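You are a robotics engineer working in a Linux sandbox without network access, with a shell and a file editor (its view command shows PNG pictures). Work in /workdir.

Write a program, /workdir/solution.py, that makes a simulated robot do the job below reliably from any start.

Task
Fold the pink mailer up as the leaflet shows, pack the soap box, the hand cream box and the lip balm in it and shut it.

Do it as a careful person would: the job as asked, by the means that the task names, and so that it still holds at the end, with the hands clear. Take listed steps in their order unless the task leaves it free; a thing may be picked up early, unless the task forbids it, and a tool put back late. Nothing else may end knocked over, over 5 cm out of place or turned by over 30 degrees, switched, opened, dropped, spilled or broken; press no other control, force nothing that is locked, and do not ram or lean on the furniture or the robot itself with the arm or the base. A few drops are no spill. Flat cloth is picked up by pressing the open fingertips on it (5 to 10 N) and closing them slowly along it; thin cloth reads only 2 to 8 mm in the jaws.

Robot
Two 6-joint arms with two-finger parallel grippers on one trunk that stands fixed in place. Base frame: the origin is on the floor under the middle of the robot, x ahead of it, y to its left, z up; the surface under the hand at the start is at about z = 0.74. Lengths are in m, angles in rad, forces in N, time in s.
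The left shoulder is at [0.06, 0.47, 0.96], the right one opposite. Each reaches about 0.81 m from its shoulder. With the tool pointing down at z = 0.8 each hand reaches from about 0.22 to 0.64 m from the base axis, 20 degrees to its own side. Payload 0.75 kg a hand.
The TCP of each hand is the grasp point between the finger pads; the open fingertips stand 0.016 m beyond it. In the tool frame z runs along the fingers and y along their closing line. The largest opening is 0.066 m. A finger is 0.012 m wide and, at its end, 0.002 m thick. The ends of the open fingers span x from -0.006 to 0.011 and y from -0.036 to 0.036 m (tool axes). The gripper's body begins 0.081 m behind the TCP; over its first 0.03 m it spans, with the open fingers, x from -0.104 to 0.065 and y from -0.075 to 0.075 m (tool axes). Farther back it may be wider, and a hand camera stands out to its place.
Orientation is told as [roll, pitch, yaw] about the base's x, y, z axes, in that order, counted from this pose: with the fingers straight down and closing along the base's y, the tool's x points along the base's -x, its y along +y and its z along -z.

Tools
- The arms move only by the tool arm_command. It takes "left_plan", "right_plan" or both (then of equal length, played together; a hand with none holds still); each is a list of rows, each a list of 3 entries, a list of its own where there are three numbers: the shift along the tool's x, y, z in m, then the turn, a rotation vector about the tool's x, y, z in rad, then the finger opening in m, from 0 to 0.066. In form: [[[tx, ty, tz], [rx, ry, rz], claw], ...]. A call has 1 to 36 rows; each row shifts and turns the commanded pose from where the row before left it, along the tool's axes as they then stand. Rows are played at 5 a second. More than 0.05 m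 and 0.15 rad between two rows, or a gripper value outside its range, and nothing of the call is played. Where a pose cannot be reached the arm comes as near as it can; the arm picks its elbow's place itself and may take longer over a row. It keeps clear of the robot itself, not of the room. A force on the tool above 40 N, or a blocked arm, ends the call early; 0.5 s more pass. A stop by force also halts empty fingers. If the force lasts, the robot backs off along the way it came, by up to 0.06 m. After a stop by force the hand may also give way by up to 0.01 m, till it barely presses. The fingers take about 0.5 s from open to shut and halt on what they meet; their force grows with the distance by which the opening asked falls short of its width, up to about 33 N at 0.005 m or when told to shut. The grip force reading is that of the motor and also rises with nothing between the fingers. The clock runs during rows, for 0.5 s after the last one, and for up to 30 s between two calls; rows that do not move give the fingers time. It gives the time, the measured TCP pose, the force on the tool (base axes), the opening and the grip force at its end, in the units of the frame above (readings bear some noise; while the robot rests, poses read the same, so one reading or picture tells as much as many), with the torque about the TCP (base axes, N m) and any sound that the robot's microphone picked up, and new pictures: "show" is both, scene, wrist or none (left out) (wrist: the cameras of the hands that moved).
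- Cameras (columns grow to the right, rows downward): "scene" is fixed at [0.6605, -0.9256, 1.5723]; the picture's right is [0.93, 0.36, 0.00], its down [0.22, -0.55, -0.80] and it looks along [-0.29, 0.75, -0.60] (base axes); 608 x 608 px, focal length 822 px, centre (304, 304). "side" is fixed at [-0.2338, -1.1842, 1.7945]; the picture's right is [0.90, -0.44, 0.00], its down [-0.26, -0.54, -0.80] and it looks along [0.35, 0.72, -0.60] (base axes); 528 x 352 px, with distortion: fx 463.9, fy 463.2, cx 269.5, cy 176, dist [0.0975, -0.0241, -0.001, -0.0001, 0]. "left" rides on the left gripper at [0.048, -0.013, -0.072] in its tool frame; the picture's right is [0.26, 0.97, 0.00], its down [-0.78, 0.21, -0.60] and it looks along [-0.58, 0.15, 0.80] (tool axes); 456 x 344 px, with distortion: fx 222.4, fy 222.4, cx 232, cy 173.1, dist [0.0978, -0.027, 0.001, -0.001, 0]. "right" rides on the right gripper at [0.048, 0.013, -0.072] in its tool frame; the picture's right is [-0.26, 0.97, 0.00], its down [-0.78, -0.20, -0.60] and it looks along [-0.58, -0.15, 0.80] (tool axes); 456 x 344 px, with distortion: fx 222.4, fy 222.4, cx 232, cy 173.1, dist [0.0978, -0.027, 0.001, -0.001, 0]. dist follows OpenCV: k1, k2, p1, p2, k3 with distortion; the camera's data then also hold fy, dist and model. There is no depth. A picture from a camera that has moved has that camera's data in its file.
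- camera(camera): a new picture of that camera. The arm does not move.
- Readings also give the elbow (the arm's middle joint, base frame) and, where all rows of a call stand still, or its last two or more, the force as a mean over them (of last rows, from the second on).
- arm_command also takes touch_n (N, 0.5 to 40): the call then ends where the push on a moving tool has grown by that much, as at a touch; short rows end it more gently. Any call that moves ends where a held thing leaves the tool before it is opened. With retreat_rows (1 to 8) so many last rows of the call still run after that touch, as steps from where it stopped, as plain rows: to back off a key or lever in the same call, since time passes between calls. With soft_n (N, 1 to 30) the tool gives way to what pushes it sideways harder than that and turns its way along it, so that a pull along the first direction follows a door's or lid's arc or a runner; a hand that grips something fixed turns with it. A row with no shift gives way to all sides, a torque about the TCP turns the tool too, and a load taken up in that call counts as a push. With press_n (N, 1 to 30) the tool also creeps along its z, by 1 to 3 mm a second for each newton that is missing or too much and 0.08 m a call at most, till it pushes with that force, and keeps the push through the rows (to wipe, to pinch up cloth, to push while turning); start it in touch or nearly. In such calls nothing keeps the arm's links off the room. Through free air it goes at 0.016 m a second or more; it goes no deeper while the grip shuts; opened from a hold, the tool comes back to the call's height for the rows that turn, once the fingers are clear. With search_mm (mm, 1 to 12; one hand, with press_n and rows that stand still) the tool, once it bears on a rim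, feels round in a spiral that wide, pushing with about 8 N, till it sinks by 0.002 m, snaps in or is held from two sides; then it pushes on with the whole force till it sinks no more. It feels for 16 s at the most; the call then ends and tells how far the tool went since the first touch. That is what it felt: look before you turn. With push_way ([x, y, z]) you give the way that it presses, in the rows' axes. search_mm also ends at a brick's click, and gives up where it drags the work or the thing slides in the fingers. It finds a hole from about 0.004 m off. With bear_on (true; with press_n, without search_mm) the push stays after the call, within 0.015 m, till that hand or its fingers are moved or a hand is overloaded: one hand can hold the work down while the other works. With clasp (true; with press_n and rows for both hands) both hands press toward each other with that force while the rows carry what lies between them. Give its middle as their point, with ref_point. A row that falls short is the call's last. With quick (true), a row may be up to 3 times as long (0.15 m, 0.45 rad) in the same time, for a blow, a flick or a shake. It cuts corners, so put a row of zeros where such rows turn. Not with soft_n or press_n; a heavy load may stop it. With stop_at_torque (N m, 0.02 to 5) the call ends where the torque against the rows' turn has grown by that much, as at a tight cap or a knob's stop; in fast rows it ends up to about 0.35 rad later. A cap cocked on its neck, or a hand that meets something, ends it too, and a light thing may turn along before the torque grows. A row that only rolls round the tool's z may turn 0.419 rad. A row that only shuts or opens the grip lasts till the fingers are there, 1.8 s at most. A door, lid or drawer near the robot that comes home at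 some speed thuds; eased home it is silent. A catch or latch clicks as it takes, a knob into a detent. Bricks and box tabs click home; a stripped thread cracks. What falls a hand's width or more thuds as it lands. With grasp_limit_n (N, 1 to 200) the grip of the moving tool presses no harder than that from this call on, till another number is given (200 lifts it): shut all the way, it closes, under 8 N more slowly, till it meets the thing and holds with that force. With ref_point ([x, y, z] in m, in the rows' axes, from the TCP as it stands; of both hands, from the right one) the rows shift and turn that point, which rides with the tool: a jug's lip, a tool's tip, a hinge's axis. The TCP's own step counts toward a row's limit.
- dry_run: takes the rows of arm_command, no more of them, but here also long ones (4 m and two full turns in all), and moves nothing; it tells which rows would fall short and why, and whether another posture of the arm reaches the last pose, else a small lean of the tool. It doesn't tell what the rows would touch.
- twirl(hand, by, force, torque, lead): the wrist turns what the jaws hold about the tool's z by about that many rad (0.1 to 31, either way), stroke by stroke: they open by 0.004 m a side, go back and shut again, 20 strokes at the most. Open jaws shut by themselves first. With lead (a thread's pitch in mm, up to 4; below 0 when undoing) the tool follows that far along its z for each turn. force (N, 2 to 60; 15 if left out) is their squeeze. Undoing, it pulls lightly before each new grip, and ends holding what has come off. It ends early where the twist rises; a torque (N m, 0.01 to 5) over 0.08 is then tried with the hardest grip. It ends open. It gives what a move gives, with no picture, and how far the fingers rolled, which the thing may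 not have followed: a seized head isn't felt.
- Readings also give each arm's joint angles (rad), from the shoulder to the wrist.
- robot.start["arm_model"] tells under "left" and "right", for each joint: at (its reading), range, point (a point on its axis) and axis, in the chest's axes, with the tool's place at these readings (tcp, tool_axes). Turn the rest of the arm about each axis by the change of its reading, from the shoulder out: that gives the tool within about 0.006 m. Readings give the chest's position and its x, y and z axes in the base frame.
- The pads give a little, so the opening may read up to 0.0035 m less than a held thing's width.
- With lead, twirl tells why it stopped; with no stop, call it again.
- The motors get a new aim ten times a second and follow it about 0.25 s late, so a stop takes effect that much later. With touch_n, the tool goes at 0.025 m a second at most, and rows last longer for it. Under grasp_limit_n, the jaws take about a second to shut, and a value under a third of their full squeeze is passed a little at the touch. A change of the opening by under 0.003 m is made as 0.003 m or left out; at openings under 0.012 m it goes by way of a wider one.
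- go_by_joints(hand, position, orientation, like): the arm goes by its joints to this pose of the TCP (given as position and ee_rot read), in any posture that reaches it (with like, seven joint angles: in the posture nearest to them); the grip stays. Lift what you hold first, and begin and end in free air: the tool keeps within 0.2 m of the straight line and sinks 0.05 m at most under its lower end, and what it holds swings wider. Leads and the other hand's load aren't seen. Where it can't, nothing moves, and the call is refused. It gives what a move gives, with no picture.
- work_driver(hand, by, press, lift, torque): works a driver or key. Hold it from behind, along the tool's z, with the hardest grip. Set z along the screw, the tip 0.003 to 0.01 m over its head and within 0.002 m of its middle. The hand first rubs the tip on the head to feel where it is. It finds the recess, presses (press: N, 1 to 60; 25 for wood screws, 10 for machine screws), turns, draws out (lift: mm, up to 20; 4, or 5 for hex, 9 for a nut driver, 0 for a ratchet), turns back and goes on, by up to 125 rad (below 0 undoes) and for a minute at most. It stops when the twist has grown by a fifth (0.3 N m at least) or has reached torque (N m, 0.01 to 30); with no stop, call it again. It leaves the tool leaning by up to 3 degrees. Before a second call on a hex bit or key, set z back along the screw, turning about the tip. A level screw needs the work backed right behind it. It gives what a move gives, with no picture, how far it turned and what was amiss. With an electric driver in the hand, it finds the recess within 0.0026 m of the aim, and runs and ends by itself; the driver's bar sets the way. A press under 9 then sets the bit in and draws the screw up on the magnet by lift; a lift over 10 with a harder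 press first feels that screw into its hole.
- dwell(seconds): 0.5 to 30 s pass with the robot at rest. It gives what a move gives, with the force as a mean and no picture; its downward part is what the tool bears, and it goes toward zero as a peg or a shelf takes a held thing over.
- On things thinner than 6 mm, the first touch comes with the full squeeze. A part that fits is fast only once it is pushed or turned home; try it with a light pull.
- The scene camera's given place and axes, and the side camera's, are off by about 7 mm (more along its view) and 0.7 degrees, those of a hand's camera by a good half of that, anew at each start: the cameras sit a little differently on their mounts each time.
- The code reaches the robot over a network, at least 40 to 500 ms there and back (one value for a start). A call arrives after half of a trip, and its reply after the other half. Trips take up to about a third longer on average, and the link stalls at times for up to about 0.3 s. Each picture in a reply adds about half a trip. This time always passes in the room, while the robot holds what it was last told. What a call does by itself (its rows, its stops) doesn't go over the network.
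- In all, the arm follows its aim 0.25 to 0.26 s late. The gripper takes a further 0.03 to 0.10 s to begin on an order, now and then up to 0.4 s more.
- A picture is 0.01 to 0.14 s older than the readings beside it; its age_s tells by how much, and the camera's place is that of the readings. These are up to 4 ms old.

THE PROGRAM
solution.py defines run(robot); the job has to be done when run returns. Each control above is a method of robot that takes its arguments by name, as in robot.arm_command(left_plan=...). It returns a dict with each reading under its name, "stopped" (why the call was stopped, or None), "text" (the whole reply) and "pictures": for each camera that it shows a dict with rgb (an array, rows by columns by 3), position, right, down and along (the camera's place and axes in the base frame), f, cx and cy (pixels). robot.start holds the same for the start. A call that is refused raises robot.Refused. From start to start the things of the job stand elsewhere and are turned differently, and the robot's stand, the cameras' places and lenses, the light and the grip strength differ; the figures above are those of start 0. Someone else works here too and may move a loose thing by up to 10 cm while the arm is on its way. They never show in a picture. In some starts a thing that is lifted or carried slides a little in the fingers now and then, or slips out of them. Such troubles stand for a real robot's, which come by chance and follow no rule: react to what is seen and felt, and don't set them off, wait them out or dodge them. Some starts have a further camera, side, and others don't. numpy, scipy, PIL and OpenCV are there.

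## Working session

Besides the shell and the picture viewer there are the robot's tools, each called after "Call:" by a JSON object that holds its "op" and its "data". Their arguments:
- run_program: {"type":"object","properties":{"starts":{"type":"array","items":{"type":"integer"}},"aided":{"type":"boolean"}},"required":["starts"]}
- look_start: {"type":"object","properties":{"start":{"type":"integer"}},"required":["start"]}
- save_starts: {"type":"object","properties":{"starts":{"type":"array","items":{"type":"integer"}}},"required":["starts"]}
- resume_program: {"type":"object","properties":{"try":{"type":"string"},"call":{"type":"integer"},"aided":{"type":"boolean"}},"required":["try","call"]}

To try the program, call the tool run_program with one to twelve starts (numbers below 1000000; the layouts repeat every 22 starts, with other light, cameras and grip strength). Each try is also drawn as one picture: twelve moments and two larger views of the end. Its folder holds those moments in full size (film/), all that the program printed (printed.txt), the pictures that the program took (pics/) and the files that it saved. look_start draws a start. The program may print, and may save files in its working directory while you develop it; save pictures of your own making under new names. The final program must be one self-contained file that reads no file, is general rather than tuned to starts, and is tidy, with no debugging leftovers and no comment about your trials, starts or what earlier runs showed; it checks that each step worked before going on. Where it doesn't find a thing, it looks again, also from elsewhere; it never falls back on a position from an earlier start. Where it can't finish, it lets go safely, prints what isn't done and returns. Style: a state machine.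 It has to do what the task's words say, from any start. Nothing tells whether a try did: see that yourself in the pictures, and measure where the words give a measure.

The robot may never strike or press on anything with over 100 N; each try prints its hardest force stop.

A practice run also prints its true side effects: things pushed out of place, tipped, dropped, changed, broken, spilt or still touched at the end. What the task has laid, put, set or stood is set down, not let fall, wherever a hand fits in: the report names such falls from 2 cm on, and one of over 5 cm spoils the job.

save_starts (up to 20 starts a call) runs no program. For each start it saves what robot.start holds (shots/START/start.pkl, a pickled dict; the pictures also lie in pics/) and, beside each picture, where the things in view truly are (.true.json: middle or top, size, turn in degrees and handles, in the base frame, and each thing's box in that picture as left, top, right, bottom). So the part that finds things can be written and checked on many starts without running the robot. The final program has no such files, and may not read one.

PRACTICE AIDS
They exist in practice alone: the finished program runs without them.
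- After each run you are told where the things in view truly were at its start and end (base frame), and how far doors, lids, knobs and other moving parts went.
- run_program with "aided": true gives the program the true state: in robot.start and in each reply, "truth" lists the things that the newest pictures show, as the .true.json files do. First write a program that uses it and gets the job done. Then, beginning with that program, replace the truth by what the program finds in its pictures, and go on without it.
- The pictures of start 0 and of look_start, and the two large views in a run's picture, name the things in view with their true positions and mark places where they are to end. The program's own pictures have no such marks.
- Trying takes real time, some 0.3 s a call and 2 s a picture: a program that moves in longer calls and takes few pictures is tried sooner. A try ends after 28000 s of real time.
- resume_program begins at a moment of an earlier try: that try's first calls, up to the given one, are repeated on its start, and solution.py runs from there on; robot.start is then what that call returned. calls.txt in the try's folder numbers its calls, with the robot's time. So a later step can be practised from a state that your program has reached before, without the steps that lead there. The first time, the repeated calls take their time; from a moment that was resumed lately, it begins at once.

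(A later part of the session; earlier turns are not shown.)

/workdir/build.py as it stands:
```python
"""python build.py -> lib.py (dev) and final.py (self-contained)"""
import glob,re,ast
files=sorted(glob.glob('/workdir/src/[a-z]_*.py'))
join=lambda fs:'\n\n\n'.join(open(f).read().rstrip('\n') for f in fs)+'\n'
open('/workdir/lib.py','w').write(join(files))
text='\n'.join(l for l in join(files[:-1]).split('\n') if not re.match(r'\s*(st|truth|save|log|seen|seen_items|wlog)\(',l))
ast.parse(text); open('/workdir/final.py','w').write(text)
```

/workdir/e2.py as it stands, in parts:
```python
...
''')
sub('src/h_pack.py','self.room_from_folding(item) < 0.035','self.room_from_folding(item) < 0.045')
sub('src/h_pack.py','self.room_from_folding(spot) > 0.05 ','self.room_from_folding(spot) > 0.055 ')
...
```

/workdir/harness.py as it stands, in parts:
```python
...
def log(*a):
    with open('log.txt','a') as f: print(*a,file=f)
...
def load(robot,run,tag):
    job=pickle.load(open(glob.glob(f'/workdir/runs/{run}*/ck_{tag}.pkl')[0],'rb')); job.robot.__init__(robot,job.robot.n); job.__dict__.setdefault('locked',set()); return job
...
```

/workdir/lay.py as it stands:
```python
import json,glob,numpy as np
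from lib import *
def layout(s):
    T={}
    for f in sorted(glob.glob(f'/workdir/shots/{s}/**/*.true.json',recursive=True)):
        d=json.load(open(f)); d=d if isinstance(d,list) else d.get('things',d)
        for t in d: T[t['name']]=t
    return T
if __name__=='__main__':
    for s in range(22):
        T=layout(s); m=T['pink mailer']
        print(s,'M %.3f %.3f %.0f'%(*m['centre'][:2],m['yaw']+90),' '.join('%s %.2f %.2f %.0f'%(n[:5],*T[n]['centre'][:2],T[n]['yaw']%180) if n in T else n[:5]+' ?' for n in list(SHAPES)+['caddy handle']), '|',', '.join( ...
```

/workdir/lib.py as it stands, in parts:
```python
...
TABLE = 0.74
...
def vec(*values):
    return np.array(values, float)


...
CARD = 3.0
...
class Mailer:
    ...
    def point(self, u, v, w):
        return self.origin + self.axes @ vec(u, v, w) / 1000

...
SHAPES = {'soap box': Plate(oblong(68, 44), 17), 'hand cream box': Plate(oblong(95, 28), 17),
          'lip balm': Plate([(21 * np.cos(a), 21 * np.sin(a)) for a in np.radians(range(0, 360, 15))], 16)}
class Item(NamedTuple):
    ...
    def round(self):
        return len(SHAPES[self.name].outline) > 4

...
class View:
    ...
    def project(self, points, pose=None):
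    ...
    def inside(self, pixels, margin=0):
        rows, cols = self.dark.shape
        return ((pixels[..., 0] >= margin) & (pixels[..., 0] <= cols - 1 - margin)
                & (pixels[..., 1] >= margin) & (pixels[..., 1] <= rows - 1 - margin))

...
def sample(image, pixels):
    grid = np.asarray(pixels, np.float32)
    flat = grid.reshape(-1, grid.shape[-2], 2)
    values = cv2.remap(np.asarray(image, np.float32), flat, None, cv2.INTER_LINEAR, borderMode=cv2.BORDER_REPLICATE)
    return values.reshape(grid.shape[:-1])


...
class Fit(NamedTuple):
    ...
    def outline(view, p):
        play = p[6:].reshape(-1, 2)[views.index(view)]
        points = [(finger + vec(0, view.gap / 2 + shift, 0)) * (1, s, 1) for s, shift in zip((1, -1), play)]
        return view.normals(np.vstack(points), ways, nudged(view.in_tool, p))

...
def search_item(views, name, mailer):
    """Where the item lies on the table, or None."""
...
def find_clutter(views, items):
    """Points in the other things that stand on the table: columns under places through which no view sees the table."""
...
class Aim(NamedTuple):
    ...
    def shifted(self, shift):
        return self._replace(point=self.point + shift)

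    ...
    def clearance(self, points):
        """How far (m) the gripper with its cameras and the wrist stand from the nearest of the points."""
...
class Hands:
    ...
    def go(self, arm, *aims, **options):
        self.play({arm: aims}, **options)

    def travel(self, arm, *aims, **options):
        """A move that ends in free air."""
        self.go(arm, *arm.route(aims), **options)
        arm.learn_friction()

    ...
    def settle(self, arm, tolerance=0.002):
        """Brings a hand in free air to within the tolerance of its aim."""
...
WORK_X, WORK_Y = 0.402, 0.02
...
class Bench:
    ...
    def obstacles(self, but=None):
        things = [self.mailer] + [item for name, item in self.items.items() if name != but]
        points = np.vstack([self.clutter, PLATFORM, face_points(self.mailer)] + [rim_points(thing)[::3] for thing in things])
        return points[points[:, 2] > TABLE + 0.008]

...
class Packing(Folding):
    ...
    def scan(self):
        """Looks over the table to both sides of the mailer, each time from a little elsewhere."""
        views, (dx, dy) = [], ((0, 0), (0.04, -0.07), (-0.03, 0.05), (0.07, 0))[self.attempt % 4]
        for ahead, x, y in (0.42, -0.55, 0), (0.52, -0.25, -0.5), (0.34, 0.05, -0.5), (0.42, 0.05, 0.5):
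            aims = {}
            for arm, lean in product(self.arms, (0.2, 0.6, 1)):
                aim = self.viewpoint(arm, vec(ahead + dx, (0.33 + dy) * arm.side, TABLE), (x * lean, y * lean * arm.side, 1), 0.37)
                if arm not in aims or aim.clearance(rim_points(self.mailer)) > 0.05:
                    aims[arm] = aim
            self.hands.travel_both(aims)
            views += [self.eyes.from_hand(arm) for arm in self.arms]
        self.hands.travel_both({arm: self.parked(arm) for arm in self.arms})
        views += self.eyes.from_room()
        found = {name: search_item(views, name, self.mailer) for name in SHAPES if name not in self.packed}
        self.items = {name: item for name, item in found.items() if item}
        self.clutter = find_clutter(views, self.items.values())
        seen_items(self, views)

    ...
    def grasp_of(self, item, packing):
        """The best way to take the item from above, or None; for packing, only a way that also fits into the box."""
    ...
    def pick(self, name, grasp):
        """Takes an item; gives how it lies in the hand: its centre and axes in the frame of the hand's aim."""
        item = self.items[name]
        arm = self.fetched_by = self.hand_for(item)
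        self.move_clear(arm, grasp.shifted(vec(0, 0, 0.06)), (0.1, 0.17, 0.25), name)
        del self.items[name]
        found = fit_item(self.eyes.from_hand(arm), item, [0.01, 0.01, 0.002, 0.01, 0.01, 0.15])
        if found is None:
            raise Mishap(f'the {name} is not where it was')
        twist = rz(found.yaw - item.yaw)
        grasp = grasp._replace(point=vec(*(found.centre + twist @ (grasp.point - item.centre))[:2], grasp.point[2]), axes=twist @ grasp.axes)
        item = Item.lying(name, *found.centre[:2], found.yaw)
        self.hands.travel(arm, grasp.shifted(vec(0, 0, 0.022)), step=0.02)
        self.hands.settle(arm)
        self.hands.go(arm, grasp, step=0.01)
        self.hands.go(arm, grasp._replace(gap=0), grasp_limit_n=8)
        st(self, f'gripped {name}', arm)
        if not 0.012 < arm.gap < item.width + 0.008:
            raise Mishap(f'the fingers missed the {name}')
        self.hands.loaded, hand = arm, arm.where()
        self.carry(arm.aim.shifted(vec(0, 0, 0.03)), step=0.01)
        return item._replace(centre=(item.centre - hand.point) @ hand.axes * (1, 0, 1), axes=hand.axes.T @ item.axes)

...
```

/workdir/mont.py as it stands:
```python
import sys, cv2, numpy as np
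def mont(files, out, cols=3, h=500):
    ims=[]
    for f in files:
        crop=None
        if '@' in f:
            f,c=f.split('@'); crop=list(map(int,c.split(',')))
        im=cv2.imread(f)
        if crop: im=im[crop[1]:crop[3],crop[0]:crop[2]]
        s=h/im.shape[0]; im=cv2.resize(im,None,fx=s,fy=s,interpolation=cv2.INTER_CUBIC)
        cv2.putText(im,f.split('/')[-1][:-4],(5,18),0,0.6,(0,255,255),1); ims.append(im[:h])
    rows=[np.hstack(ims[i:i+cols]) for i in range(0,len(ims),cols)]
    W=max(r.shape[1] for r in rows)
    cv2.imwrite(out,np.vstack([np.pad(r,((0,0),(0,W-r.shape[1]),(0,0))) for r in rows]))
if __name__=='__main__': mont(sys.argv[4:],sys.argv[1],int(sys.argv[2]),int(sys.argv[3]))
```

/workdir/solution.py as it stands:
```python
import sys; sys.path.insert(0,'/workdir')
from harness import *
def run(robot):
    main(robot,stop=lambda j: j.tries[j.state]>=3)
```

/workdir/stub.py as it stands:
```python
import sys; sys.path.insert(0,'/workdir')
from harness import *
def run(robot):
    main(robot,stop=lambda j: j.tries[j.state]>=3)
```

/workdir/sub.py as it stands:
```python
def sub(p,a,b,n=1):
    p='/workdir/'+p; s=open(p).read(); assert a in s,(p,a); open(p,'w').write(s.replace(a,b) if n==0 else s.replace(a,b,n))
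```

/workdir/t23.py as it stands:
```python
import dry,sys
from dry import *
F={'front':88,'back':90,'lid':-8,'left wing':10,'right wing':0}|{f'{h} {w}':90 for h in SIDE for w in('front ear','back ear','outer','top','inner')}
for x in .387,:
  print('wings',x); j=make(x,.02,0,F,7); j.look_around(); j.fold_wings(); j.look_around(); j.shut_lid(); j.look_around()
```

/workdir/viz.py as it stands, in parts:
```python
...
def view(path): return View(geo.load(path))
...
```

```bash
cd /workdir && sed -n 560,570p runs/083_start39/calls.txt; ls runs/083_start39/scan*; grep -n "def find_clutter" -A32 src/c_vision.py; grep -n "def seen_in_box" -A25 src/c_vision.py; cat t27.py | head -30
```

```text
560 1056.9 s camera
561 1062.7 s arm_command
562 1063.0 s camera
563 1063.4 s camera
564 1072.0 s arm_command
565 1072.2 s camera
566 1073.5 s arm_command
567 1074.7 s arm_command
568 1076.1 s arm_command
569 1077.7 s arm_command
570 1079.1 s arm_command
runs/083_start39/scan_040.pkl
runs/083_start39/scan_563.pkl
runs/083_start39/scan_593.pkl
runs/083_start39/scan_696.pkl
runs/083_start39/scan_725.pkl
288:def find_clutter(views, items):
289-    """Points in the other things that stand on the table: columns under places through which no view sees the table."""
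290-    x, y, z = np.meshgrid(np.arange(0.2, 0.62, 0.007), np.arange(-0.6, 0.6, 0.007), TABLE + np.arange(0.025, 0.16, 0.008), indexing='ij')
291-    grid = np.stack([x, y, z], -1).reshape(len(x), -1, 3)
292-    free, witnesses = np.zeros(grid.shape[:2], bool), np.zeros(grid.shape[:2])
293-    for view in views:
294-        pixels = view.project(grid)
295-        known = np.zeros_like(view.bare)
296-        for item in items:
297-            known |= (cv2.dilate(view.silhouette(item.plates()), np.ones((7, 7))) > 0) & (view.bright > 0.45)
298-        free |= view.inside(pixels) & (sample(cv2.erode(np.uint8(view.bare | known), np.ones((5, 5))), pixels) > 0.5)
299-        witnesses += view.inside(pixels) & (sample(~(view.bare | view.surroundings | known), pixels) > 0.5)
300-    lumps, _ = ndimage.label((~free & (witnesses >= 2)).reshape(x.shape), np.ones((3, 3, 3)))
301-    filled = (lumps > 0) & (np.bincount(lumps.ravel())[lumps] >= 5)
302-    return grid.reshape(*x.shape, 3)[np.logical_or.accumulate(filled[..., ::-1], axis=2)[..., ::-1]]
260:def seen_in_box(views, name, mailer):
261-    """Whether a view shows a good part of the item's top inside the box."""
262-    floor = np.array([[mailer.point(u, v, CARD + 16) for u in range(-52, 53, 2)] for v in range(-86, 87, 2)])
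263-    area = max(4e-6 * sample(view.marks[name] & (view.bright > 0.15), view.project(floor)).sum() for view in views if view.arm)
264-    log('   in box', name, round(area / cv2.contourArea(np.float32(SHAPES[name].outline[:, :2])), 2))
265-    return area > 0.25 * cv2.contourArea(np.float32(SHAPES[name].outline[:, :2]))
266-
267-
268-def search_item(views, name, mailer):
269-    """Where the item lies on the table, or None."""
270-    disc = Item.lying(name, 0, 0, 0).round
271-    for guess in islice(search_table(views, partial(Item.lying, name), [0] if disc else range(0, 180, 6), 0.0025,
272-                                     mailer.plates() if disc or mailer.folds['back'] > 30 else ()), 4):
273-        if sum(fit_item(view, guess, [0.006, 0.006, 0.001, 0.01, 0.01, 0.1]) is not None for view in views) >= 2:
274-            return guess
275-    return None
276-
277-
278-def fit_item(view, item, sigmas):
279-    """Moves and turns an item (by about sigmas, in m and rad along its axes) till it meets the picture; None if it does not."""
280-    def state_of(p):
281-        return item._replace(centre=item.centre + item.axes @ p[:3], axes=item.axes @ turn(p[3:] * (1, 1, not item.round))), [view.pose]
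282-
283-    fit = refine([view], state_of, sigmas, (20, 14, 10, 6, 4, 3))
284-    log('   fit', f'{fit.share:.2f}/{fit.agree}', fit.values * [1e3, 1e3, 1e3, 57, 57, 57])
285-    return state_of(fit.values)[0] if fit.share > 0.55 and fit.agree > 12 else None
import dry,clear,sys
from lay import *
for back,lid in ((64,-8),(80,-4)):
    j=dry.make(.402,.02,0,{'back':back,'lid':lid,'front':88,'left wing':10,'left front ear':-12,'right front ear':-12}); j.far=.6; clear.FOOT[0]=.7
    j.fold_ears(j.left); print()
```

```bash
cd /workdir && cat > t30.py <<'EOF'
import pickle,json,glob,numpy as np,lib,harness
from lib import *
np.set_printoptions(precision=3,suppress=True)
T=json.load(open(glob.glob('shots/17/pics/*scene.true.json')[0]))
T=T if isinstance(T,list) else T['things']
for t in T:
    if 'mailer' not in t['name']: print({k:v for k,v in t.items() if k!='box'})
j=pickle.load(open('runs/083_start39/ck_547.pkl','rb'))
for n in (563,593):
    views=pickle.load(open(f'runs/083_start39/scan_{n}.pkl','rb'))
    found={name:search_item(views,name,j.mailer) for name in SHAPES}
    j.items={k:v for k,v in found.items() if v}; j.clutter=find_clutter(views,j.items.values())
    it=j.items['soap box']; c=j.clutter; c=c[np.linalg.norm(c[:,:2]-it.centre[:2],axis=1)<.13]
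    print(it.centre,it.yaw,len(c))
    for z in (.765,.80,.83,.86,.88):
        d=c[abs(c[:,2]-z)<.0045]
        if len(d): print(z,len(d),d.min(0),d.max(0))
    g=j.grasp_of(it,True); print(g.point,g.axes.T,g.clearance(j.obstacles('soap box')))
EOF
python t30.py 2>&1 | cut -c1-220; rm -f log.txt; ls runs/083_start39/pics | tail -3
```

```text
{'name': 'soap box', 'centre': [0.438, -0.354, 0.748], 'size': [0.068, 0.044, 0.017], 'yaw': -117.0, 'tilt': 0, 'foot_top_z': [0.74, 0.757]}
{'name': 'hand cream box', 'centre': [0.286, -0.289, 0.748], 'size': [0.095, 0.028, 0.017], 'yaw': -147.0, 'tilt': 0, 'foot_top_z': [0.74, 0.757]}
{'name': 'lip balm', 'centre': [0.531, 0.343, 0.748], 'size': [0.042, 0.042, 0.016], 'yaw': 126.0, 'tilt': 0, 'foot_top_z': [0.74, 0.756]}
{'name': 'caddy handle', 'centre': [0.325, -0.455, 0.812], 'size': [0.028, 0.028, 0.144], 'yaw': -180.0, 'tilt': 0, 'foot_top_z': [0.74, 0.884]}
{'name': 'orange bottle', 'centre': [0.405, -0.515, 0.782], 'size': [0.036, 0.036, 0.084], 'yaw': -90.0, 'tilt': 0, 'foot_top_z': [0.74, 0.824]}
[ 0.362 -0.385  0.748] 59.99999999999999 119
0.765 18 [ 0.382 -0.509  0.765] [ 0.41  -0.481  0.765]
0.8 17 [ 0.382 -0.509  0.797] [ 0.41  -0.481  0.797]
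[ 0.362 -0.385  0.744] [[ 0.496  0.86   0.122]
 [ 0.866 -0.5    0.   ]
 [ 0.061  0.106 -0.993]] 0.0224344090693632
[ 0.365 -0.388  0.748] 59.99999999999999 313
0.765 28 [ 0.305 -0.509  0.765] [ 0.41  -0.439  0.765]
0.8 24 [ 0.305 -0.509  0.797] [ 0.41  -0.439  0.797]
0.83 18 [ 0.305 -0.467  0.829] [ 0.333 -0.439  0.829]
0.86 16 [ 0.312 -0.467  0.861] [ 0.333 -0.439  0.861]
0.88 11 [ 0.319 -0.467  0.877] [ 0.333 -0.446  0.877]
[ 0.365 -0.388  0.748] [[-0.46  -0.85   0.257]
 [-0.861  0.497  0.105]
 [-0.217 -0.174 -0.961]] 0.02118348779479935
879_left.png
882_scene.json
882_scene.png
```

```bash
cd /workdir && cat > t31.py <<'EOF'
import pickle,numpy as np,lib,harness,cv2
from lib import *
views=pickle.load(open('runs/083_start39/scan_563.pkl','rb'))
P=np.array([(0.325,-0.455,z) for z in np.arange(.765,.885,.01)])
ims=[]
for v in views:
    px=v.project(P)
    if not v.inside(px).any(): continue
    print(v.name,v.inside(px).astype(int),sample(cv2.erode(np.uint8(v.bare),np.ones((5,5))),px[None]).round().astype(int).ravel(),sample(v.surroundings,px[None]).round().astype(int).ravel())
    im=np.ascontiguousarray(v.rgb[:,:,::-1]).copy()
    cs,_=cv2.findContours(np.uint8(v.bare),cv2.RETR_LIST,cv2.CHAIN_APPROX_NONE); cv2.drawContours(im,cs,-1,(0,255,0),1)
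    for p in px: cv2.circle(im,(int(p[0]),int(p[1])),1,(0,0,255),-1)
    ims.append(cv2.resize(im,(456,344)))
while len(ims)%3: ims.append(ims[0]*0)
cv2.imwrite('v/a.jpg',np.vstack([np.hstack(ims[i:i+3]) for i in range(0,len(ims),3)]))
EOF
python t31.py; sed -n 1,75p src/c_vision.py
```

```text
right [1 1 1 1 1 1 1 1 1 0 0 0] [1 1 1 1 1 1 1 1 1 0 0 0] [0 0 0 0 0 0 0 0 0 1 1 1]
right [1 1 1 1 1 1 0 0 0 0 0 0] [0 0 0 0 0 0 0 0 0 0 0 0] [1 1 1 1 1 1 1 1 1 1 1 1]
right [1 1 1 1 1 1 1 1 1 1 1 1] [1 1 1 1 1 1 1 0 0 0 0 0] [0 0 0 0 0 0 0 0 1 1 1 1]
right [1 1 1 1 1 1 1 1 1 1 1 0] [1 1 1 1 1 1 1 1 0 0 0 0] [0 0 0 0 0 0 0 0 1 1 1 1]
scene [1 1 1 1 1 1 1 1 1 1 1 1] [1 1 1 1 1 1 1 0 0 0 0 0] [0 0 0 0 0 0 0 0 0 0 0 0]
side [1 1 1 1 1 1 1 1 1 1 1 1] [0 0 0 0 0 0 0 0 0 0 0 0] [1 1 1 1 1 1 1 1 1 1 1 1]
# ---------------------------------------------------------------- pictures

class View:
    """A picture with its camera, and maps of its colours that do not depend on the light."""

    def __init__(self, picture):
        self.rgb = np.asarray(picture['rgb'])
        axes = np.array([picture['right'], picture['down'], picture['along']], float).T
        self.given = self.pose = np.array(picture['position'], float), Rotation.from_matrix(axes).as_matrix()
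        self.focal = vec(picture['f'], picture.get('fy', picture['f']))
        self.centre = vec(picture['cx'], picture['cy'])
        self.dist = np.array(picture.get('dist', np.zeros(5)), float)
        smooth = cv2.GaussianBlur(self.rgb.astype(np.float32), (0, 0), 0.7)
        logs = np.log(smooth + 6)
        self.bright = smooth.max(axis=2) / np.percentile(smooth.max(axis=2), 90)
        magenta = logs[..., 0] + logs[..., 2] - 2 * logs[..., 1]
        warm = logs[..., 0] - logs[..., 2]
        grey = (self.bright > 0.55) & (np.abs(magenta) < 0.2) & (np.abs(warm) < 0.4)
        if grey.sum() > 500:
            magenta, warm = magenta - np.median(magenta[grey]), warm - np.median(warm[grey])
        self.dark = (self.bright < 0.3) & ((magenta < 0.45) | (self.bright < 0.12))
        pink = (magenta > 0.2) & (magenta < 0.55) & (warm > 0.05) & (warm < 0.35)
        self.bare = (self.bright > 0.45) & (pink | (np.abs(magenta) < 0.12) & (np.abs(warm) < 0.15))
        solid = cv2.morphologyEx(np.uint8(~self.bare), cv2.MORPH_OPEN, np.ones((3, 3)))
        regions = cv2.connectedComponents(np.pad(solid, 1, constant_values=1))[1]
        self.surroundings = cv2.dilate(np.uint8(regions == regions[0, 0]), np.ones((3, 3)))[1:-1, 1:-1] > 0
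        self.marks = {'soap box': magenta < -0.2, 'hand cream box': warm - np.abs(magenta) / 2 > 0.35, 'lip balm': magenta > 0.72}
        self.tints = {name: np.clip(tint, 0, 1) for name, tint in (
            ('mailer', magenta / 0.38), ('soap box', -magenta / 0.36),
            ('hand cream box', (warm - np.abs(magenta) / 2) / 0.55), ('lip balm', (magenta + 3 * np.minimum(warm, 0)) / 0.3))}

    def project(self, points, pose=None):
        position, axes = pose or self.pose
        q = (points - position) @ axes
        depth = np.maximum(q[..., 2], 1e-3)
        x, y = q[..., 0] / depth, q[..., 1] / depth
        k1, k2, p1, p2, k3 = self.dist
        r2 = np.minimum(x * x + y * y, 2.5)
        gain = 1 + r2 * (k1 + r2 * (k2 + r2 * k3))
        lens = np.stack([x * gain + (2 * p1 * x * y + p2 * (r2 + 2 * x * x)) * (r2 < 2.5),
                         y * gain + (2 * p2 * x * y + p1 * (r2 + 2 * y * y)) * (r2 < 2.5)], -1)
        return np.clip(lens * self.focal + self.centre, -2e4, 2e4)

    def inside(self, pixels, margin=0):
        rows, cols = self.dark.shape
        return ((pixels[..., 0] >= margin) & (pixels[..., 0] <= cols - 1 - margin)
                & (pixels[..., 1] >= margin) & (pixels[..., 1] <= rows - 1 - margin))

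    def normals(self, points, ways, pose):
        """Pixels of points on lines, and the lines' normals in the picture."""
        pixels = self.project(points, pose)
        along = self.project(points + 0.001 * ways, pose) - pixels
        return pixels, along[:, ::-1] * [1, -1] / (np.linalg.norm(along, axis=1, keepdims=True) + 1e-9)

    def silhouette(self, plates, pose=None, scale=1):
        position, axes = pose or self.pose
        mask = np.zeros(np.multiply(self.dark.shape, scale), np.uint8)
        for plate, R, t in plates:
            sides = np.roll(plate.outline, -1, axis=0) - plate.outline
            dense = (plate.outline[:, None] + sides[:, None] * np.linspace(0, 1, 8, endpoint=False)[:, None])
            for layer in np.linspace(-1, 1, 3 + round(plate.half[2] / 0.0006) // 4 * 4):
                points = (dense.reshape(-1, 3) + layer * plate.half) @ R.T + t
                points = points[(points - position) @ axes[:, 2] > 0.01]
                if len(points) > 2:
                    pixels = (self.project(points, pose) + 0.5) * scale - 0.5
                    cv2.fillPoly(mask, [np.round(pixels * 8).astype(np.int32)], 1, shift=3)
        return mask


def sample(image, pixels):
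    grid = np.asarray(pixels, np.float32)
    flat = grid.reshape(-1, grid.shape[-2], 2)
    values = cv2.remap(np.asarray(image, np.float32), flat, None, cv2.INTER_LINEAR, borderMode=cv2.BORDER_REPLICATE)
    return values.reshape(grid.shape[:-1])
```

View /workdir/v/a.jpg

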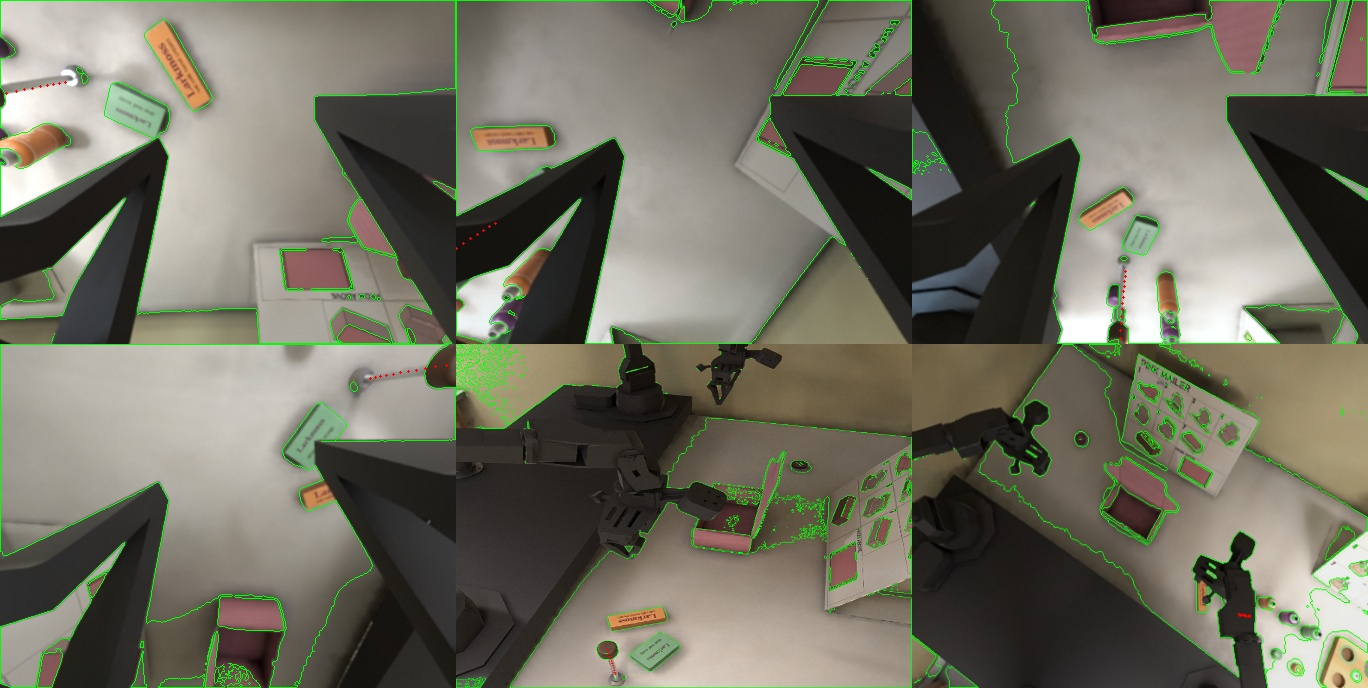

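```bash
cd /workdir && cat > t32.py <<'EOF'
import pickle,json,glob,re,numpy as np,lib,harness,sys
from lib import *
from multiprocessing import Pool
def one(f):
    s=int(re.search(r'start(\d+)',f)[1])%22
    T={}
    for g in glob.glob(f'shots/{s}/pics/*.true.json'):
        t=json.load(open(g)); t=t if isinstance(t,list) else t['things']; T.update({x['name']:x for x in t})
    views=pickle.load(open(f,'rb')); c=find_clutter(views,[])
    out=f[5:-4]
    for n,t in T.items():
        if 'mailer' not in n and t.get('foot_top_z',[0,0])[1]>.78 and .2<t['centre'][0]<.62 and abs(t['centre'][1])<.55:
            d=c[np.linalg.norm(c[:,:2]-t['centre'][:2],axis=1)<.02]
            out+=f" | {n[:6]} {t['centre'][0]:.2f},{t['centre'][1]:.2f} {(d[:,2].max(initial=.74)-t['foot_top_z'][1])*1e3:.0f}"
    return out
if __name__=='__main__':
    with Pool(6) as p: print('\n'.join(p.map(one,sorted(glob.glob(f'runs/{sys.argv[1]}_*/scan_*.pkl')))))
EOF
python t32.py '08[13]'; nproc
```

```text
081_start0/scan_040
081_start0/scan_605
081_start13/scan_040 | caddy  0.38,-0.41 9
081_start18/scan_040 | caddy  0.33,-0.46 9 | orange 0.41,-0.52 -84
081_start18/scan_715 | caddy  0.33,-0.46 -144 | orange 0.41,-0.52 -84
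081_start20/scan_040 | caddy  0.33,-0.46 9 | orange 0.41,-0.52 21
081_start20/scan_686 | caddy  0.33,-0.46 9 | orange 0.41,-0.52 5
081_start21/scan_040 | caddy  0.33,-0.46 9 | orange 0.41,-0.52 21
081_start3/scan_040 | caddy  0.38,-0.41 9
081_start5/scan_040 | caddy  0.33,-0.46 9
081_start6/scan_040 | caddy  0.38,-0.41 1
081_start6/scan_696 | caddy  0.38,-0.41 9
083_start23/scan_040
083_start26/scan_040 | caddy  0.38,-0.41 9 | orange 0.46,-0.47 13
083_start29/scan_040
083_start30/scan_040 | caddy  0.33,-0.46 9
083_start31/scan_040 | caddy  0.38,-0.41 9
083_start31/scan_096 | caddy  0.38,-0.41 9
083_start31/scan_644 | caddy  0.38,-0.41 9
083_start32/scan_040 | caddy  0.42,-0.46 9
083_start32/scan_709 | caddy  0.42,-0.46 9
083_start33/scan_040 | caddy  0.33,-0.46 9 | orange 0.41,-0.52 -3
083_start34/scan_040 | caddy  0.38,-0.41 9
083_start34/scan_067 | caddy  0.38,-0.41 1
083_start36/scan_040 | caddy  0.33,-0.46 9 | orange 0.41,-0.52 13
083_start37/scan_040 | caddy  0.33,-0.41 9
083_start37/scan_677 | caddy  0.33,-0.41 9
083_start39/scan_040 | caddy  0.33,-0.46 9 | orange 0.41,-0.52 -3
083_start39/scan_563 | caddy  0.33,-0.46 -144 | orange 0.41,-0.52 -11
083_start39/scan_593 | caddy  0.33,-0.46 1 | orange 0.41,-0.52 -3
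083_start39/scan_696 | caddy  0.33,-0.46 -144 | orange 0.41,-0.52 -11
083_start39/scan_725 | caddy  0.33,-0.46 -144 | orange 0.41,-0.52 -11
083_start41/scan_040
2
```

```bash
cd /workdir && for n in "soap" "hand" "lip"; do grep -h "in box $n" runs/08[0-3]*/log.txt | awk '{print $NF}' | sort -n | tr '\n' ' '; echo; done; python mont.py v/a.jpg 2 400 runs/083_start39/seen_680_left.jpg runs/083_start39/seen_680_right.jpg
```

```text
0.0 0.0 0.0 0.0 0.97 0.98 1.0 1.01 1.05 1.05 1.05 1.06 1.06 1.06 1.06 1.07 1.07 1.07 1.07 1.08 1.08 1.08 1.09 
0.0 1.3 1.35 1.35 1.41 1.42 1.42 1.43 1.44 1.45 1.45 1.45 1.45 1.46 1.47 1.47 1.48 1.48 1.48 1.49 
0.0 0.0 0.0 0.05 0.24 0.39 0.54 0.6 0.66 0.68 0.72 0.75 0.77 0.77 0.78 0.79 0.81 0.82 0.82 0.82 0.85 0.85 0.87 0.89 
```

View /workdir/v/a.jpg

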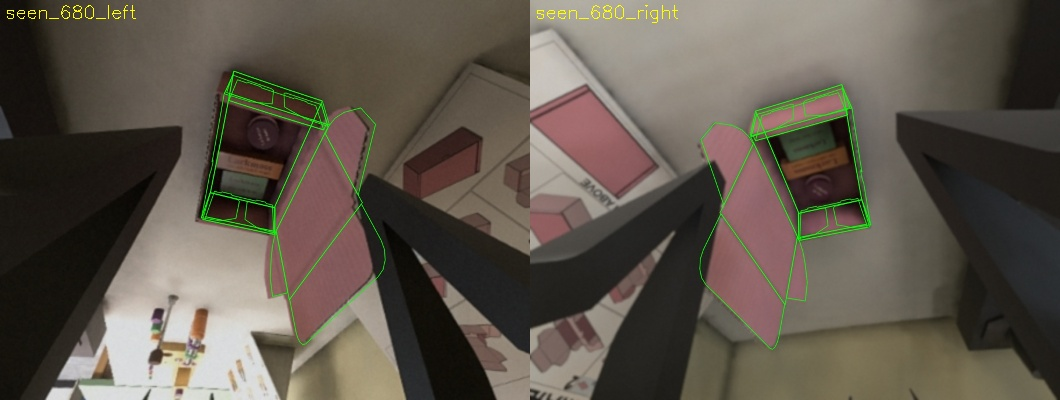

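```bash
cd /workdir && cat > t33.py <<'EOF'
import pickle,json,glob,re,numpy as np,lib,harness,sys
from lib import *
rows={0:[],1:[]}
for d in sorted(glob.glob('runs/08[13]_*')):
    L=open(d+'/log.txt').read().split('\n')
    for i,l in enumerate(L):
        if 'in box' in l:
            n=int(re.search(r'#(\d+) SEEN',L[i-1])[1]); views,m,T=pickle.load(open(f'{d}/views_{n:03d}.pkl','rb'))
            pos='lip' in l and float(l.split()[-1])>.1
            floor=np.array([[m.point(u,v,CARD+16) for u in range(-52,53,2)] for v in range(-86,87,2)])
            r=[]
            for f in (lambda g,w:g>.72,lambda g,w:(g>.5)&(g-2*w>.2),lambda g,w:(g>.5)&(g-1.5*w>.3),lambda g,w:(g>.45)&(g-w>.4),lambda g,w:(g>.45)&(g-w>.45),lambda g,w:(g>.45)&(g-w>.5)):
                a=[]
                for v in views:
                    if not v.arm: continue
                    s=cv2.GaussianBlur(v.rgb.astype(np.float32),(0,0),.7); lg=np.log(s+6); g=lg[...,0]+lg[...,2]-2*lg[...,1]; w=lg[...,0]-lg[...,2]
                    grey=(v.bright>.55)&(abs(g)<.2)&(abs(w)<.4); g=g-np.median(g[grey]); w=w-np.median(w[grey])
                    k=sample(f(g,w)&(v.bright>.15),v.project(floor))
                    a.append(cv2.blur(k,(15,15)).max())
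                r.append(max(a))
            rows[int(pos)].append(r)
np.set_printoptions(precision=2)
print('neg max',np.sort(rows[0],0)[-3:]); print('pos min',np.sort(rows[1],0)[:3])
EOF
python t33.py
```

```text
neg max [[0.13 0.28 0.08 0.03 0.   0.  ]
 [0.15 0.31 0.22 0.05 0.   0.  ]
 [0.25 0.43 0.23 0.08 0.01 0.  ]]
pos min [[0.28 0.45 0.5  0.51 0.37 0.24]
 [0.45 0.53 0.56 0.58 0.5  0.43]
 [0.54 0.81 0.81 0.82 0.7  0.6 ]]
```

```bash
cd /workdir && cat > /tmp/e.py <<'EOF'
import sys; sys.path.insert(0,'/workdir')
from sub import sub
C='src/c_vision.py'; H='src/h_pack.py'
sub(C,"""> 0.35, 'lip balm': magenta > 0.72}""","""> 0.35,
                      'lip balm': (magenta > 0.45) & (magenta - warm > 0.4)}""")
sub(C,'''    area = max(4e-6 * sample(view.marks[name] & (view.bright > 0.15), view.project(floor)).sum() for view in views if view.arm)
    log('   in box', name, round(area / cv2.contourArea(np.float32(SHAPES[name].outline[:, :2])), 2))
    return area > 0.25 * cv2.contourArea(np.float32(SHAPES[name].outline[:, :2]))
''','''    patches = [cv2.blur(sample(view.marks[name] & (view.bright > 0.15), view.project(floor)), (15, 15)) for view in views if view.arm]
    log('   in box', name, round(np.max(patches), 2))
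    return np.max(patches) > 0.25
''')
sub(C,"shows a good part of the item's top inside","shows a patch of the item's colour inside")
sub(H,"""        for ahead, x, y in (0.42, -0.55, 0), (0.52, -0.25, -0.5), (0.34, 0.05, -0.5), (0.42, 0.05, 0.5):""","""        for ahead, x, y in (0.42, -0.55, 0), (0.52, -0.25, -0.5), (0.34, 0.05, -0.5), (0.42, 0.05, 0.5):""")
sub(H,"""        self.clutter = find_clutter(views, self.items.values())
""","""        tall = (self.clutter[:, 2] > TABLE + 0.05) & (np.abs(self.clutter[:, 1] - WORK_Y) > 0.3)
        self.clutter = np.unique(np.vstack([self.clutter[tall], find_clutter(views, self.items.values())]), axis=0)
""")
sub(H,"""        self.hands.travel(arm, grasp.shifted(vec(0, 0, 0.022)), step=0.02)
        self.hands.settle(arm)
        self.hands.go(arm, grasp, step=0.01)
""","""        self.hands.travel(arm, grasp.shifted(vec(0, 0, 0.022)), touch_n=14)
        self.hands.settle(arm)
        self.hands.go(arm, grasp, step=0.006)
""")
EOF
python /tmp/e.py; python build.py; cat > t34.py <<'EOF'
import pickle,json,glob,re,numpy as np,lib,harness,sys
from lib import *
from multiprocessing import Pool
def one(f):
    d=f.rsplit('/',1)[0]; n=int(f[-7:-4]); k=sorted(glob.glob(d+'/scan_*')).index(f)
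    old=[l for l in open(d+'/log.txt') if l.startswith('  items')][k]; old=eval(old[7:old.rindex('}')+1]).get('lip ')
    ck=max(c for c in [int(re.search(r'ck_(\d+)',g)[1]) for g in glob.glob(d+'/ck_*')] if c<n)
    j=pickle.load(open(f'{d}/ck_{ck}.pkl','rb'))
    it=search_item(pickle.load(open(f,'rb')),'lip balm',j.mailer)
    return f"{f[5:-4].replace('_start',':').replace('/scan_',':')} "+str((it.centre[:2]*1e3-old[:2]).round().astype(int).tolist() if it and old else (it and it.centre.round(2),old))
if __name__=='__main__':
    with Pool(2) as p: print('; '.join(p.map(one,sorted(glob.glob(f'runs/{sys.argv[1]}_*/scan_*.pkl')))))
EOF
python t34.py '08[13]'; rm -f log.txt
```

```text
081:0:040 [0, 0]; 081:0:605 [0, 0]; 081:13:040 [0, 0]; 081:18:040 [0, 0]; 081:18:715 [0, 0]; 081:20:040 [0, 0]; 081:20:686 [0, 0]; 081:21:040 [0, 0]; 081:3:040 [0, 0]; 081:5:040 [0, 0]; 081:6:040 [0, 0]; 081:6:696 [0, 0]; 083:23:040 [0, 0]; 083:26:040 [0, 0]; 083:29:040 [0, 0]; 083:30:040 [0, 0]; 083:31:040 [0, 0]; 083:31:096 [0, 0]; 083:31:644 [0, 0]; 083:32:040 [0, 0]; 083:32:709 [0, 0]; 083:33:040 [0, 0]; 083:34:040 [0, 0]; 083:34:067 [0, 0]; 083:36:040 [0, 0]; 083:37:040 [0, 0]; 083:37:677 [0, 0]; 083:39:040 [0, 0]; 083:39:563 [0, 0]; 083:39:593 [0, 0]; 083:39:696 (None, None); 083:39:725 (None, None); 083:41:040 [0, 0]
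```

```bash
cd /workdir && cp stub.py solution.py && python -c "import lib" && python t23.py 2>&1 | tail -12 | cut -c1-200; grep -h -B1 "MISHAP an item slipped" runs/08[13]*/log.txt | grep STOP | cut -c1-60
```

```text
withdraw:1032 l  [ 71.  40. 111. -97.  65. 150.]  f+tip|L.wing -1, f-tip|L.wing -1, f+|L.wing -1, f-|L.wing -1
leave:1511 l  [ 79.  25. 128. -92.  69. 151.]  cam|platform 9
withdraw:1032 r  [ 42.  29. 108.  63.  22. -17.]  f-tip|R.top -1
hold_wall:1443 r  [ 42.  29. 108.  63.  22. -17.]  f-tip|R.top -1
pinch:1024 l  [ 33.  28. 119. 119.  67.  -7.]  f+tip|tuck -1, f-tip|tuck -1, f+|tuck -1, f-|tuck -1
crease_tuck:1550 l  [  35.   44.  120.  129.   83. -115.]  f+tip|tuck -1, f-tip|tuck -1, f+|tuck -1, f-|tuck -1, f+|L.wing 3
crease_tuck:1553 l  [ 37.  37. 124. 131.  78. -79.]  f+|tuck -1, f-|tuck -1, f+tip|tuck -1, f-tip|tuck -1
tuck_in:1571 l  [ 56.  33.  83. -12.  51. 153.]  f+|tuck 6
tuck_in:1574 l  [ 57.  34.  85. -13.  48. 155.]  f+|tuck 3
bear:986 l  [ 54.  38.  81.   1.  55. 143.]  f-|lid -1, cam|tuck 2, f+|tuck 2
withdraw:1032 r  [ 42.  29. 108.  63.  22. -17.]  f-tip|R.top -1
let_go:1020 l  [ 54.  32.  75.   1.  67. 144.]  f-|lid -1, f+tip|tuck -1, f+|tuck 0, cam|tuck 2
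  #581 STOP stopped in row 13 (right hand): the held thing l
  #617 STOP stopped in row 3 (right hand): the held thing le
```

Call:
{"op": "run_program", "data": {"starts": [42,43,44,46,47,49,50,51,55,57,58,60], "aided": true}}

```text
start 42: the program ran to its end; ended at 1962 s after 920 calls; force stops 0; side effects: none; picture: runs/084_start42/film.png
truly, at the start (base frame, m): pink mailer middle [0.285, -0.093, 0.741], turned -100.0 degrees; soap box middle [0.394, -0.421, 0.748], turned -130.0 degrees; pink mailer inside top [0.288, -0.094, 0.743], turned -100.0 degrees; hand cream box middle [0.483, -0.278, 0.748], turned 51.0 degrees; lip balm middle [0.267, 0.373, 0.748], turned 112.0 degrees; caddy handle middle [0.325, -0.455, 0.812], turned -180.0 degrees; orange bottle middle [0.405, -0.515, 0.782], turned -90.0 degrees; pink mailer right lid wing middle [0.439, -0.231, 0.741], turned to 0.0 degrees (shut 90.0, open 0.0); pink mailer left outer wall middle [0.306, 0.035, 0.741], turned to -0.0 degrees (shut 90.0, open 0.0); pink mailer left wall top middle [0.312, 0.069, 0.741], turned to 0.0 degrees (shut 90.0, open 0.0); pink mailer right back ear middle [0.35, -0.226, 0.741], turned to 0.0 degrees (shut 90.0, open 0.0); pink mailer left front ear middle [0.219, 0.039, 0.741], turned to -0.0 degrees (shut 90.0, open 0.0); pink mailer left back ear middle [0.39, 0.011, 0.741], turned to 0.0 degrees (shut 90.0, open 0.0); pink mailer left inner wall middle [0.318, 0.103, 0.741], turned to 0.0 degrees (shut 90.0, open 0.0); pink mailer front wall middle [0.198, -0.079, 0.741], turned to 0.0 degrees (shut 90.0, open 0.0); pink mailer back wall middle [0.371, -0.108, 0.741], turned to -0.0 degrees (shut 90.0, open 0.0)
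truly, at the end (base frame, m): caddy handle middle [0.325, -0.455, 0.812], turned -180.0 degrees; pink mailer left wall top middle [0.41, 0.11, 0.804], turned to 91.9 degrees (shut 90.0, open 0.0); pink mailer right wall top middle [0.406, -0.08, 0.805], turned to 84.5 degrees (shut 90.0, open 0.0); pink mailer left outer wall middle [0.41, 0.114, 0.773], turned to 89.6 degrees (shut 90.0, open 0.0); pink mailer left lid wing middle [0.411, 0.102, 0.779], turned to 89.0 degrees (shut 90.0, open 0.0); pink mailer left inner wall middle [0.41, 0.106, 0.773], turned to 87.5 degrees (shut 90.0, open 0.0); orange bottle middle [0.405, -0.515, 0.782], turned -90.0 degrees; pink mailer right outer wall middle [0.406, -0.083, 0.773], turned to 89.6 degrees (shut 90.0, open 0.0); pink mailer right inner wall middle [0.406, -0.077, 0.774], turned to 95.9 degrees (shut 90.0, open 0.0); pink mailer right lid wing middle [0.408, -0.073, 0.779], turned to 87.9 degrees (shut 90.0, open 0.0); purple cap middle [0.295, -0.535, 0.754], turned -180.0 degrees; pink mailer lid middle [0.409, 0.015, 0.802], turned to 91.5 degrees (shut 90.0, open 0.0); pink mailer front wall middle [0.351, 0.016, 0.773], turned to 89.4 degrees (shut 90.0, open 0.0); purple bottle middle [0.405, -0.59, 0.782], turned -90.0 degrees; green cap middle [0.295, -0.605, 0.754], turned -180.0 degrees; pink mailer back wall middle [0.464, 0.014, 0.773], turned to 90.9 degrees (shut 90.0, open 0.0)
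truly, parts that move: pink mailer right lid wing turns from 90 (shut) to 0 (open) degrees: 0 at the start, 0 to 91.2 on the way, 87.9 at the end; pink mailer left outer wall turns from 90 (shut) to 0 (open) degrees: -0 at the start, -4.3 to 90.4 on the way, 89.6 at the end; pink mailer left wall top turns from 90 (shut) to 0 (open) degrees: 0 at the start, 0 to 98.3 on the way, 91.9 at the end; pink mailer right back ear turns from 90 (shut) to 0 (open) degrees: 0 at the start, -2.2 to 134.1 on the way, 89.5 at the end; pink mailer left front ear turns from 90 (shut) to 0 (open) degrees: -0 at the start, -20.3 to 147.6 on the way, 89.5 at the end; pink mailer left back ear turns from 90 (shut) to 0 (open) degrees: 0 at the start, -9.2 to 127.2 on the way, 89.5 at the end; pink mailer left inner wall turns from 90 (shut) to 0 (open) degrees: 0 at the start, 0 to 109.4 on the way, 87.5 at the end; pink mailer front wall turns from 90 (shut) to 0 (open) degrees: 0 at the start, 0 to 145.2 on the way, 89.4 at the end
pack the soap box: an item slipped out of the fingers

start 43: the program ran to its end; ended at 1362 s after 810 calls; force stops 0; side effects: none; picture: runs/084_start43/film.png
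truly, at the start (base frame, m): pink mailer middle [0.305, 0.031, 0.741], turned -100.0 degrees; soap box middle [0.481, -0.411, 0.748], turned 33.0 degrees; pink mailer inside top [0.309, 0.03, 0.743], turned -100.0 degrees; hand cream box middle [0.417, -0.241, 0.748], turned -13.0 degrees; lip balm middle [0.532, 0.189, 0.748], turned -153.0 degrees; caddy handle middle [0.325, -0.455, 0.812], turned 180.0 degrees; pink mailer right inner wall middle [0.27, -0.165, 0.741], turned to 0.0 degrees (shut 90.0, open 0.0); pink mailer right wall top middle [0.276, -0.131, 0.741], turned to 0.0 degrees (shut 90.0, open 0.0); pink mailer right back ear middle [0.369, -0.102, 0.741], turned to 0.0 degrees (shut 90.0, open 0.0); pink mailer right outer wall middle [0.282, -0.097, 0.741], turned to -0.0 degrees (shut 90.0, open 0.0); pink mailer front wall middle [0.218, 0.046, 0.741], turned to 0.0 degrees (shut 90.0, open 0.0); pink mailer right lid wing middle [0.457, -0.108, 0.741], turned to 0.0 degrees (shut 90.0, open 0.0); pink mailer left front ear middle [0.241, 0.164, 0.741], turned to -0.0 degrees (shut 90.0, open 0.0); pink mailer left outer wall middle [0.328, 0.159, 0.741], turned to -0.0 degrees (shut 90.0, open 0.0); pink mailer back wall middle [0.392, 0.015, 0.741], turned to -0.0 degrees (shut 90.0, open 0.0); pink mailer left wall top middle [0.334, 0.193, 0.741], turned to 0.0 degrees (shut 90.0, open 0.0)
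truly, at the end (base frame, m): caddy handle middle [0.325, -0.455, 0.812], turned 180.0 degrees; pink mailer left wall top middle [0.404, 0.106, 0.804], turned to 91.3 degrees (shut 90.0, open 0.0); pink mailer right wall top middle [0.413, -0.084, 0.804], turned to 94.6 degrees (shut 90.0, open 0.0); pink mailer left outer wall middle [0.403, 0.11, 0.773], turned to 89.6 degrees (shut 90.0, open 0.0); pink mailer left lid wing middle [0.405, 0.099, 0.779], turned to 89.0 degrees (shut 90.0, open 0.0); pink mailer left inner wall middle [0.404, 0.103, 0.773], turned to 88.1 degrees (shut 90.0, open 0.0); orange bottle middle [0.405, -0.515, 0.782], turned -90.0 degrees; pink mailer right outer wall middle [0.413, -0.087, 0.773], turned to 89.6 degrees (shut 90.0, open 0.0); pink mailer right lid wing middle [0.414, -0.076, 0.779], turned to 88.1 degrees (shut 90.0, open 0.0); pink mailer right inner wall middle [0.413, -0.08, 0.773], turned to 85.6 degrees (shut 90.0, open 0.0); purple cap middle [0.295, -0.535, 0.754], turned 180.0 degrees; pink mailer lid middle [0.409, 0.011, 0.802], turned to 91.4 degrees (shut 90.0, open 0.0); purple bottle middle [0.405, -0.59, 0.782], turned -90.0 degrees; pink mailer front wall middle [0.351, 0.009, 0.773], turned to 89.3 degrees (shut 90.0, open 0.0); pink mailer tuck flap middle [0.355, 0.009, 0.772], turned to 88.1 degrees (shut 90.0, open 0.0); green cap middle [0.295, -0.605, 0.754], turned 180.0 degrees
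truly, parts that move: pink mailer right inner wall turns from 90 (shut) to 0 (open) degrees: 0 at the start, -0.1 to 107.5 on the way, 85.6 at the end; pink mailer right wall top turns from 90 (shut) to 0 (open) degrees: 0 at the start, 0 to 98 on the way, 94.6 at the end; pink mailer right back ear turns from 90 (shut) to 0 (open) degrees: 0 at the start, -7.1 to 138.3 on the way, 89.5 at the end; pink mailer right outer wall turns from 90 (shut) to 0 (open) degrees: -0 at the start, -0 to 90.4 on the way, 89.6 at the end; pink mailer front wall turns from 90 (shut) to 0 (open) degrees: 0 at the start, 0 to 143.8 on the way, 89.3 at the end; pink mailer right lid wing turns from 90 (shut) to 0 (open) degrees: 0 at the start, 0 to 91.4 on the way, 88.1 at the end; pink mailer left front ear turns from 90 (shut) to 0 (open) degrees: -0 at the start, -16.5 to 146.9 on the way, 89.5 at the end; pink mailer left outer wall turns from 90 (shut) to 0 (open) degrees: -0 at the start, -5 to 90.4 on the way, 89.6 at the end

start 44: the program ran to its end; ended at 1733 s after 818 calls; force stops 0; side effects: none; picture: runs/084_start44/film.png
truly, at the start (base frame, m): pink mailer middle [0.309, 0.004, 0.741], turned -107.0 degrees; soap box middle [0.355, -0.297, 0.748], turned 45.0 degrees; pink mailer inside top [0.313, 0.003, 0.743], turned -107.0 degrees; hand cream box middle [0.53, -0.213, 0.748], turned -170.0 degrees; lip balm middle [0.413, 0.314, 0.748], turned 162.0 degrees; pink mailer right lid wing middle [0.445, -0.152, 0.741], turned to 0.0 degrees (shut 90.0, open 0.0); pink mailer right back ear middle [0.357, -0.136, 0.741], turned to 0.0 degrees (shut 90.0, open 0.0); caddy handle middle [0.325, -0.455, 0.812], turned -180.0 degrees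; pink mailer left outer wall middle [0.347, 0.128, 0.741], turned to -0.0 degrees (shut 90.0, open 0.0); pink mailer left wall top middle [0.357, 0.162, 0.741], turned to 0.0 degrees (shut 90.0, open 0.0); pink mailer right inner wall middle [0.252, -0.187, 0.741], turned to 0.0 degrees (shut 90.0, open 0.0); pink mailer right wall top middle [0.262, -0.154, 0.741], turned to 0.0 degrees (shut 90.0, open 0.0); pink mailer left front ear middle [0.261, 0.144, 0.741], turned to -0.0 degrees (shut 90.0, open 0.0); pink mailer left inner wall middle [0.367, 0.195, 0.741], turned to 0.0 degrees (shut 90.0, open 0.0); pink mailer right outer wall middle [0.272, -0.121, 0.741], turned to -0.0 degrees (shut 90.0, open 0.0); pink mailer left back ear middle [0.427, 0.094, 0.741], turned to 0.0 degrees (shut 90.0, open 0.0)
truly, at the end (base frame, m): caddy handle middle [0.325, -0.455, 0.812], turned -180.0 degrees; pink mailer right wall top middle [0.407, -0.096, 0.804], turned to 94.9 degrees (shut 90.0, open 0.0); pink mailer left wall top middle [0.409, 0.095, 0.805], turned to 88.5 degrees (shut 90.0, open 0.0); pink mailer right outer wall middle [0.407, -0.099, 0.773], turned to 89.6 degrees (shut 90.0, open 0.0); pink mailer right lid wing middle [0.408, -0.088, 0.779], turned to 89.0 degrees (shut 90.0, open 0.0); pink mailer left outer wall middle [0.409, 0.098, 0.773], turned to 89.6 degrees (shut 90.0, open 0.0); pink mailer right inner wall middle [0.407, -0.092, 0.773], turned to 84.4 degrees (shut 90.0, open 0.0); orange bottle middle [0.405, -0.515, 0.782], turned -90.0 degrees; pink mailer left lid wing middle [0.41, 0.087, 0.779], turned to 89.0 degrees (shut 90.0, open 0.0); pink mailer left inner wall middle [0.409, 0.091, 0.774], turned to 90.8 degrees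 (shut 90.0, open 0.0); purple cap middle [0.295, -0.535, 0.754], turned -180.0 degrees; pink mailer lid middle [0.408, -0.001, 0.802], turned to 91.5 degrees (shut 90.0, open 0.0); purple bottle middle [0.405, -0.59, 0.782], turned -90.0 degrees; pink mailer front wall middle [0.351, 0.0, 0.773], turned to 89.4 degrees (shut 90.0, open 0.0); pink mailer tuck flap middle [0.354, 0.0, 0.772], turned to 88.1 degrees (shut 90.0, open 0.0); green cap middle [0.295, -0.605, 0.754], turned -180.0 degrees
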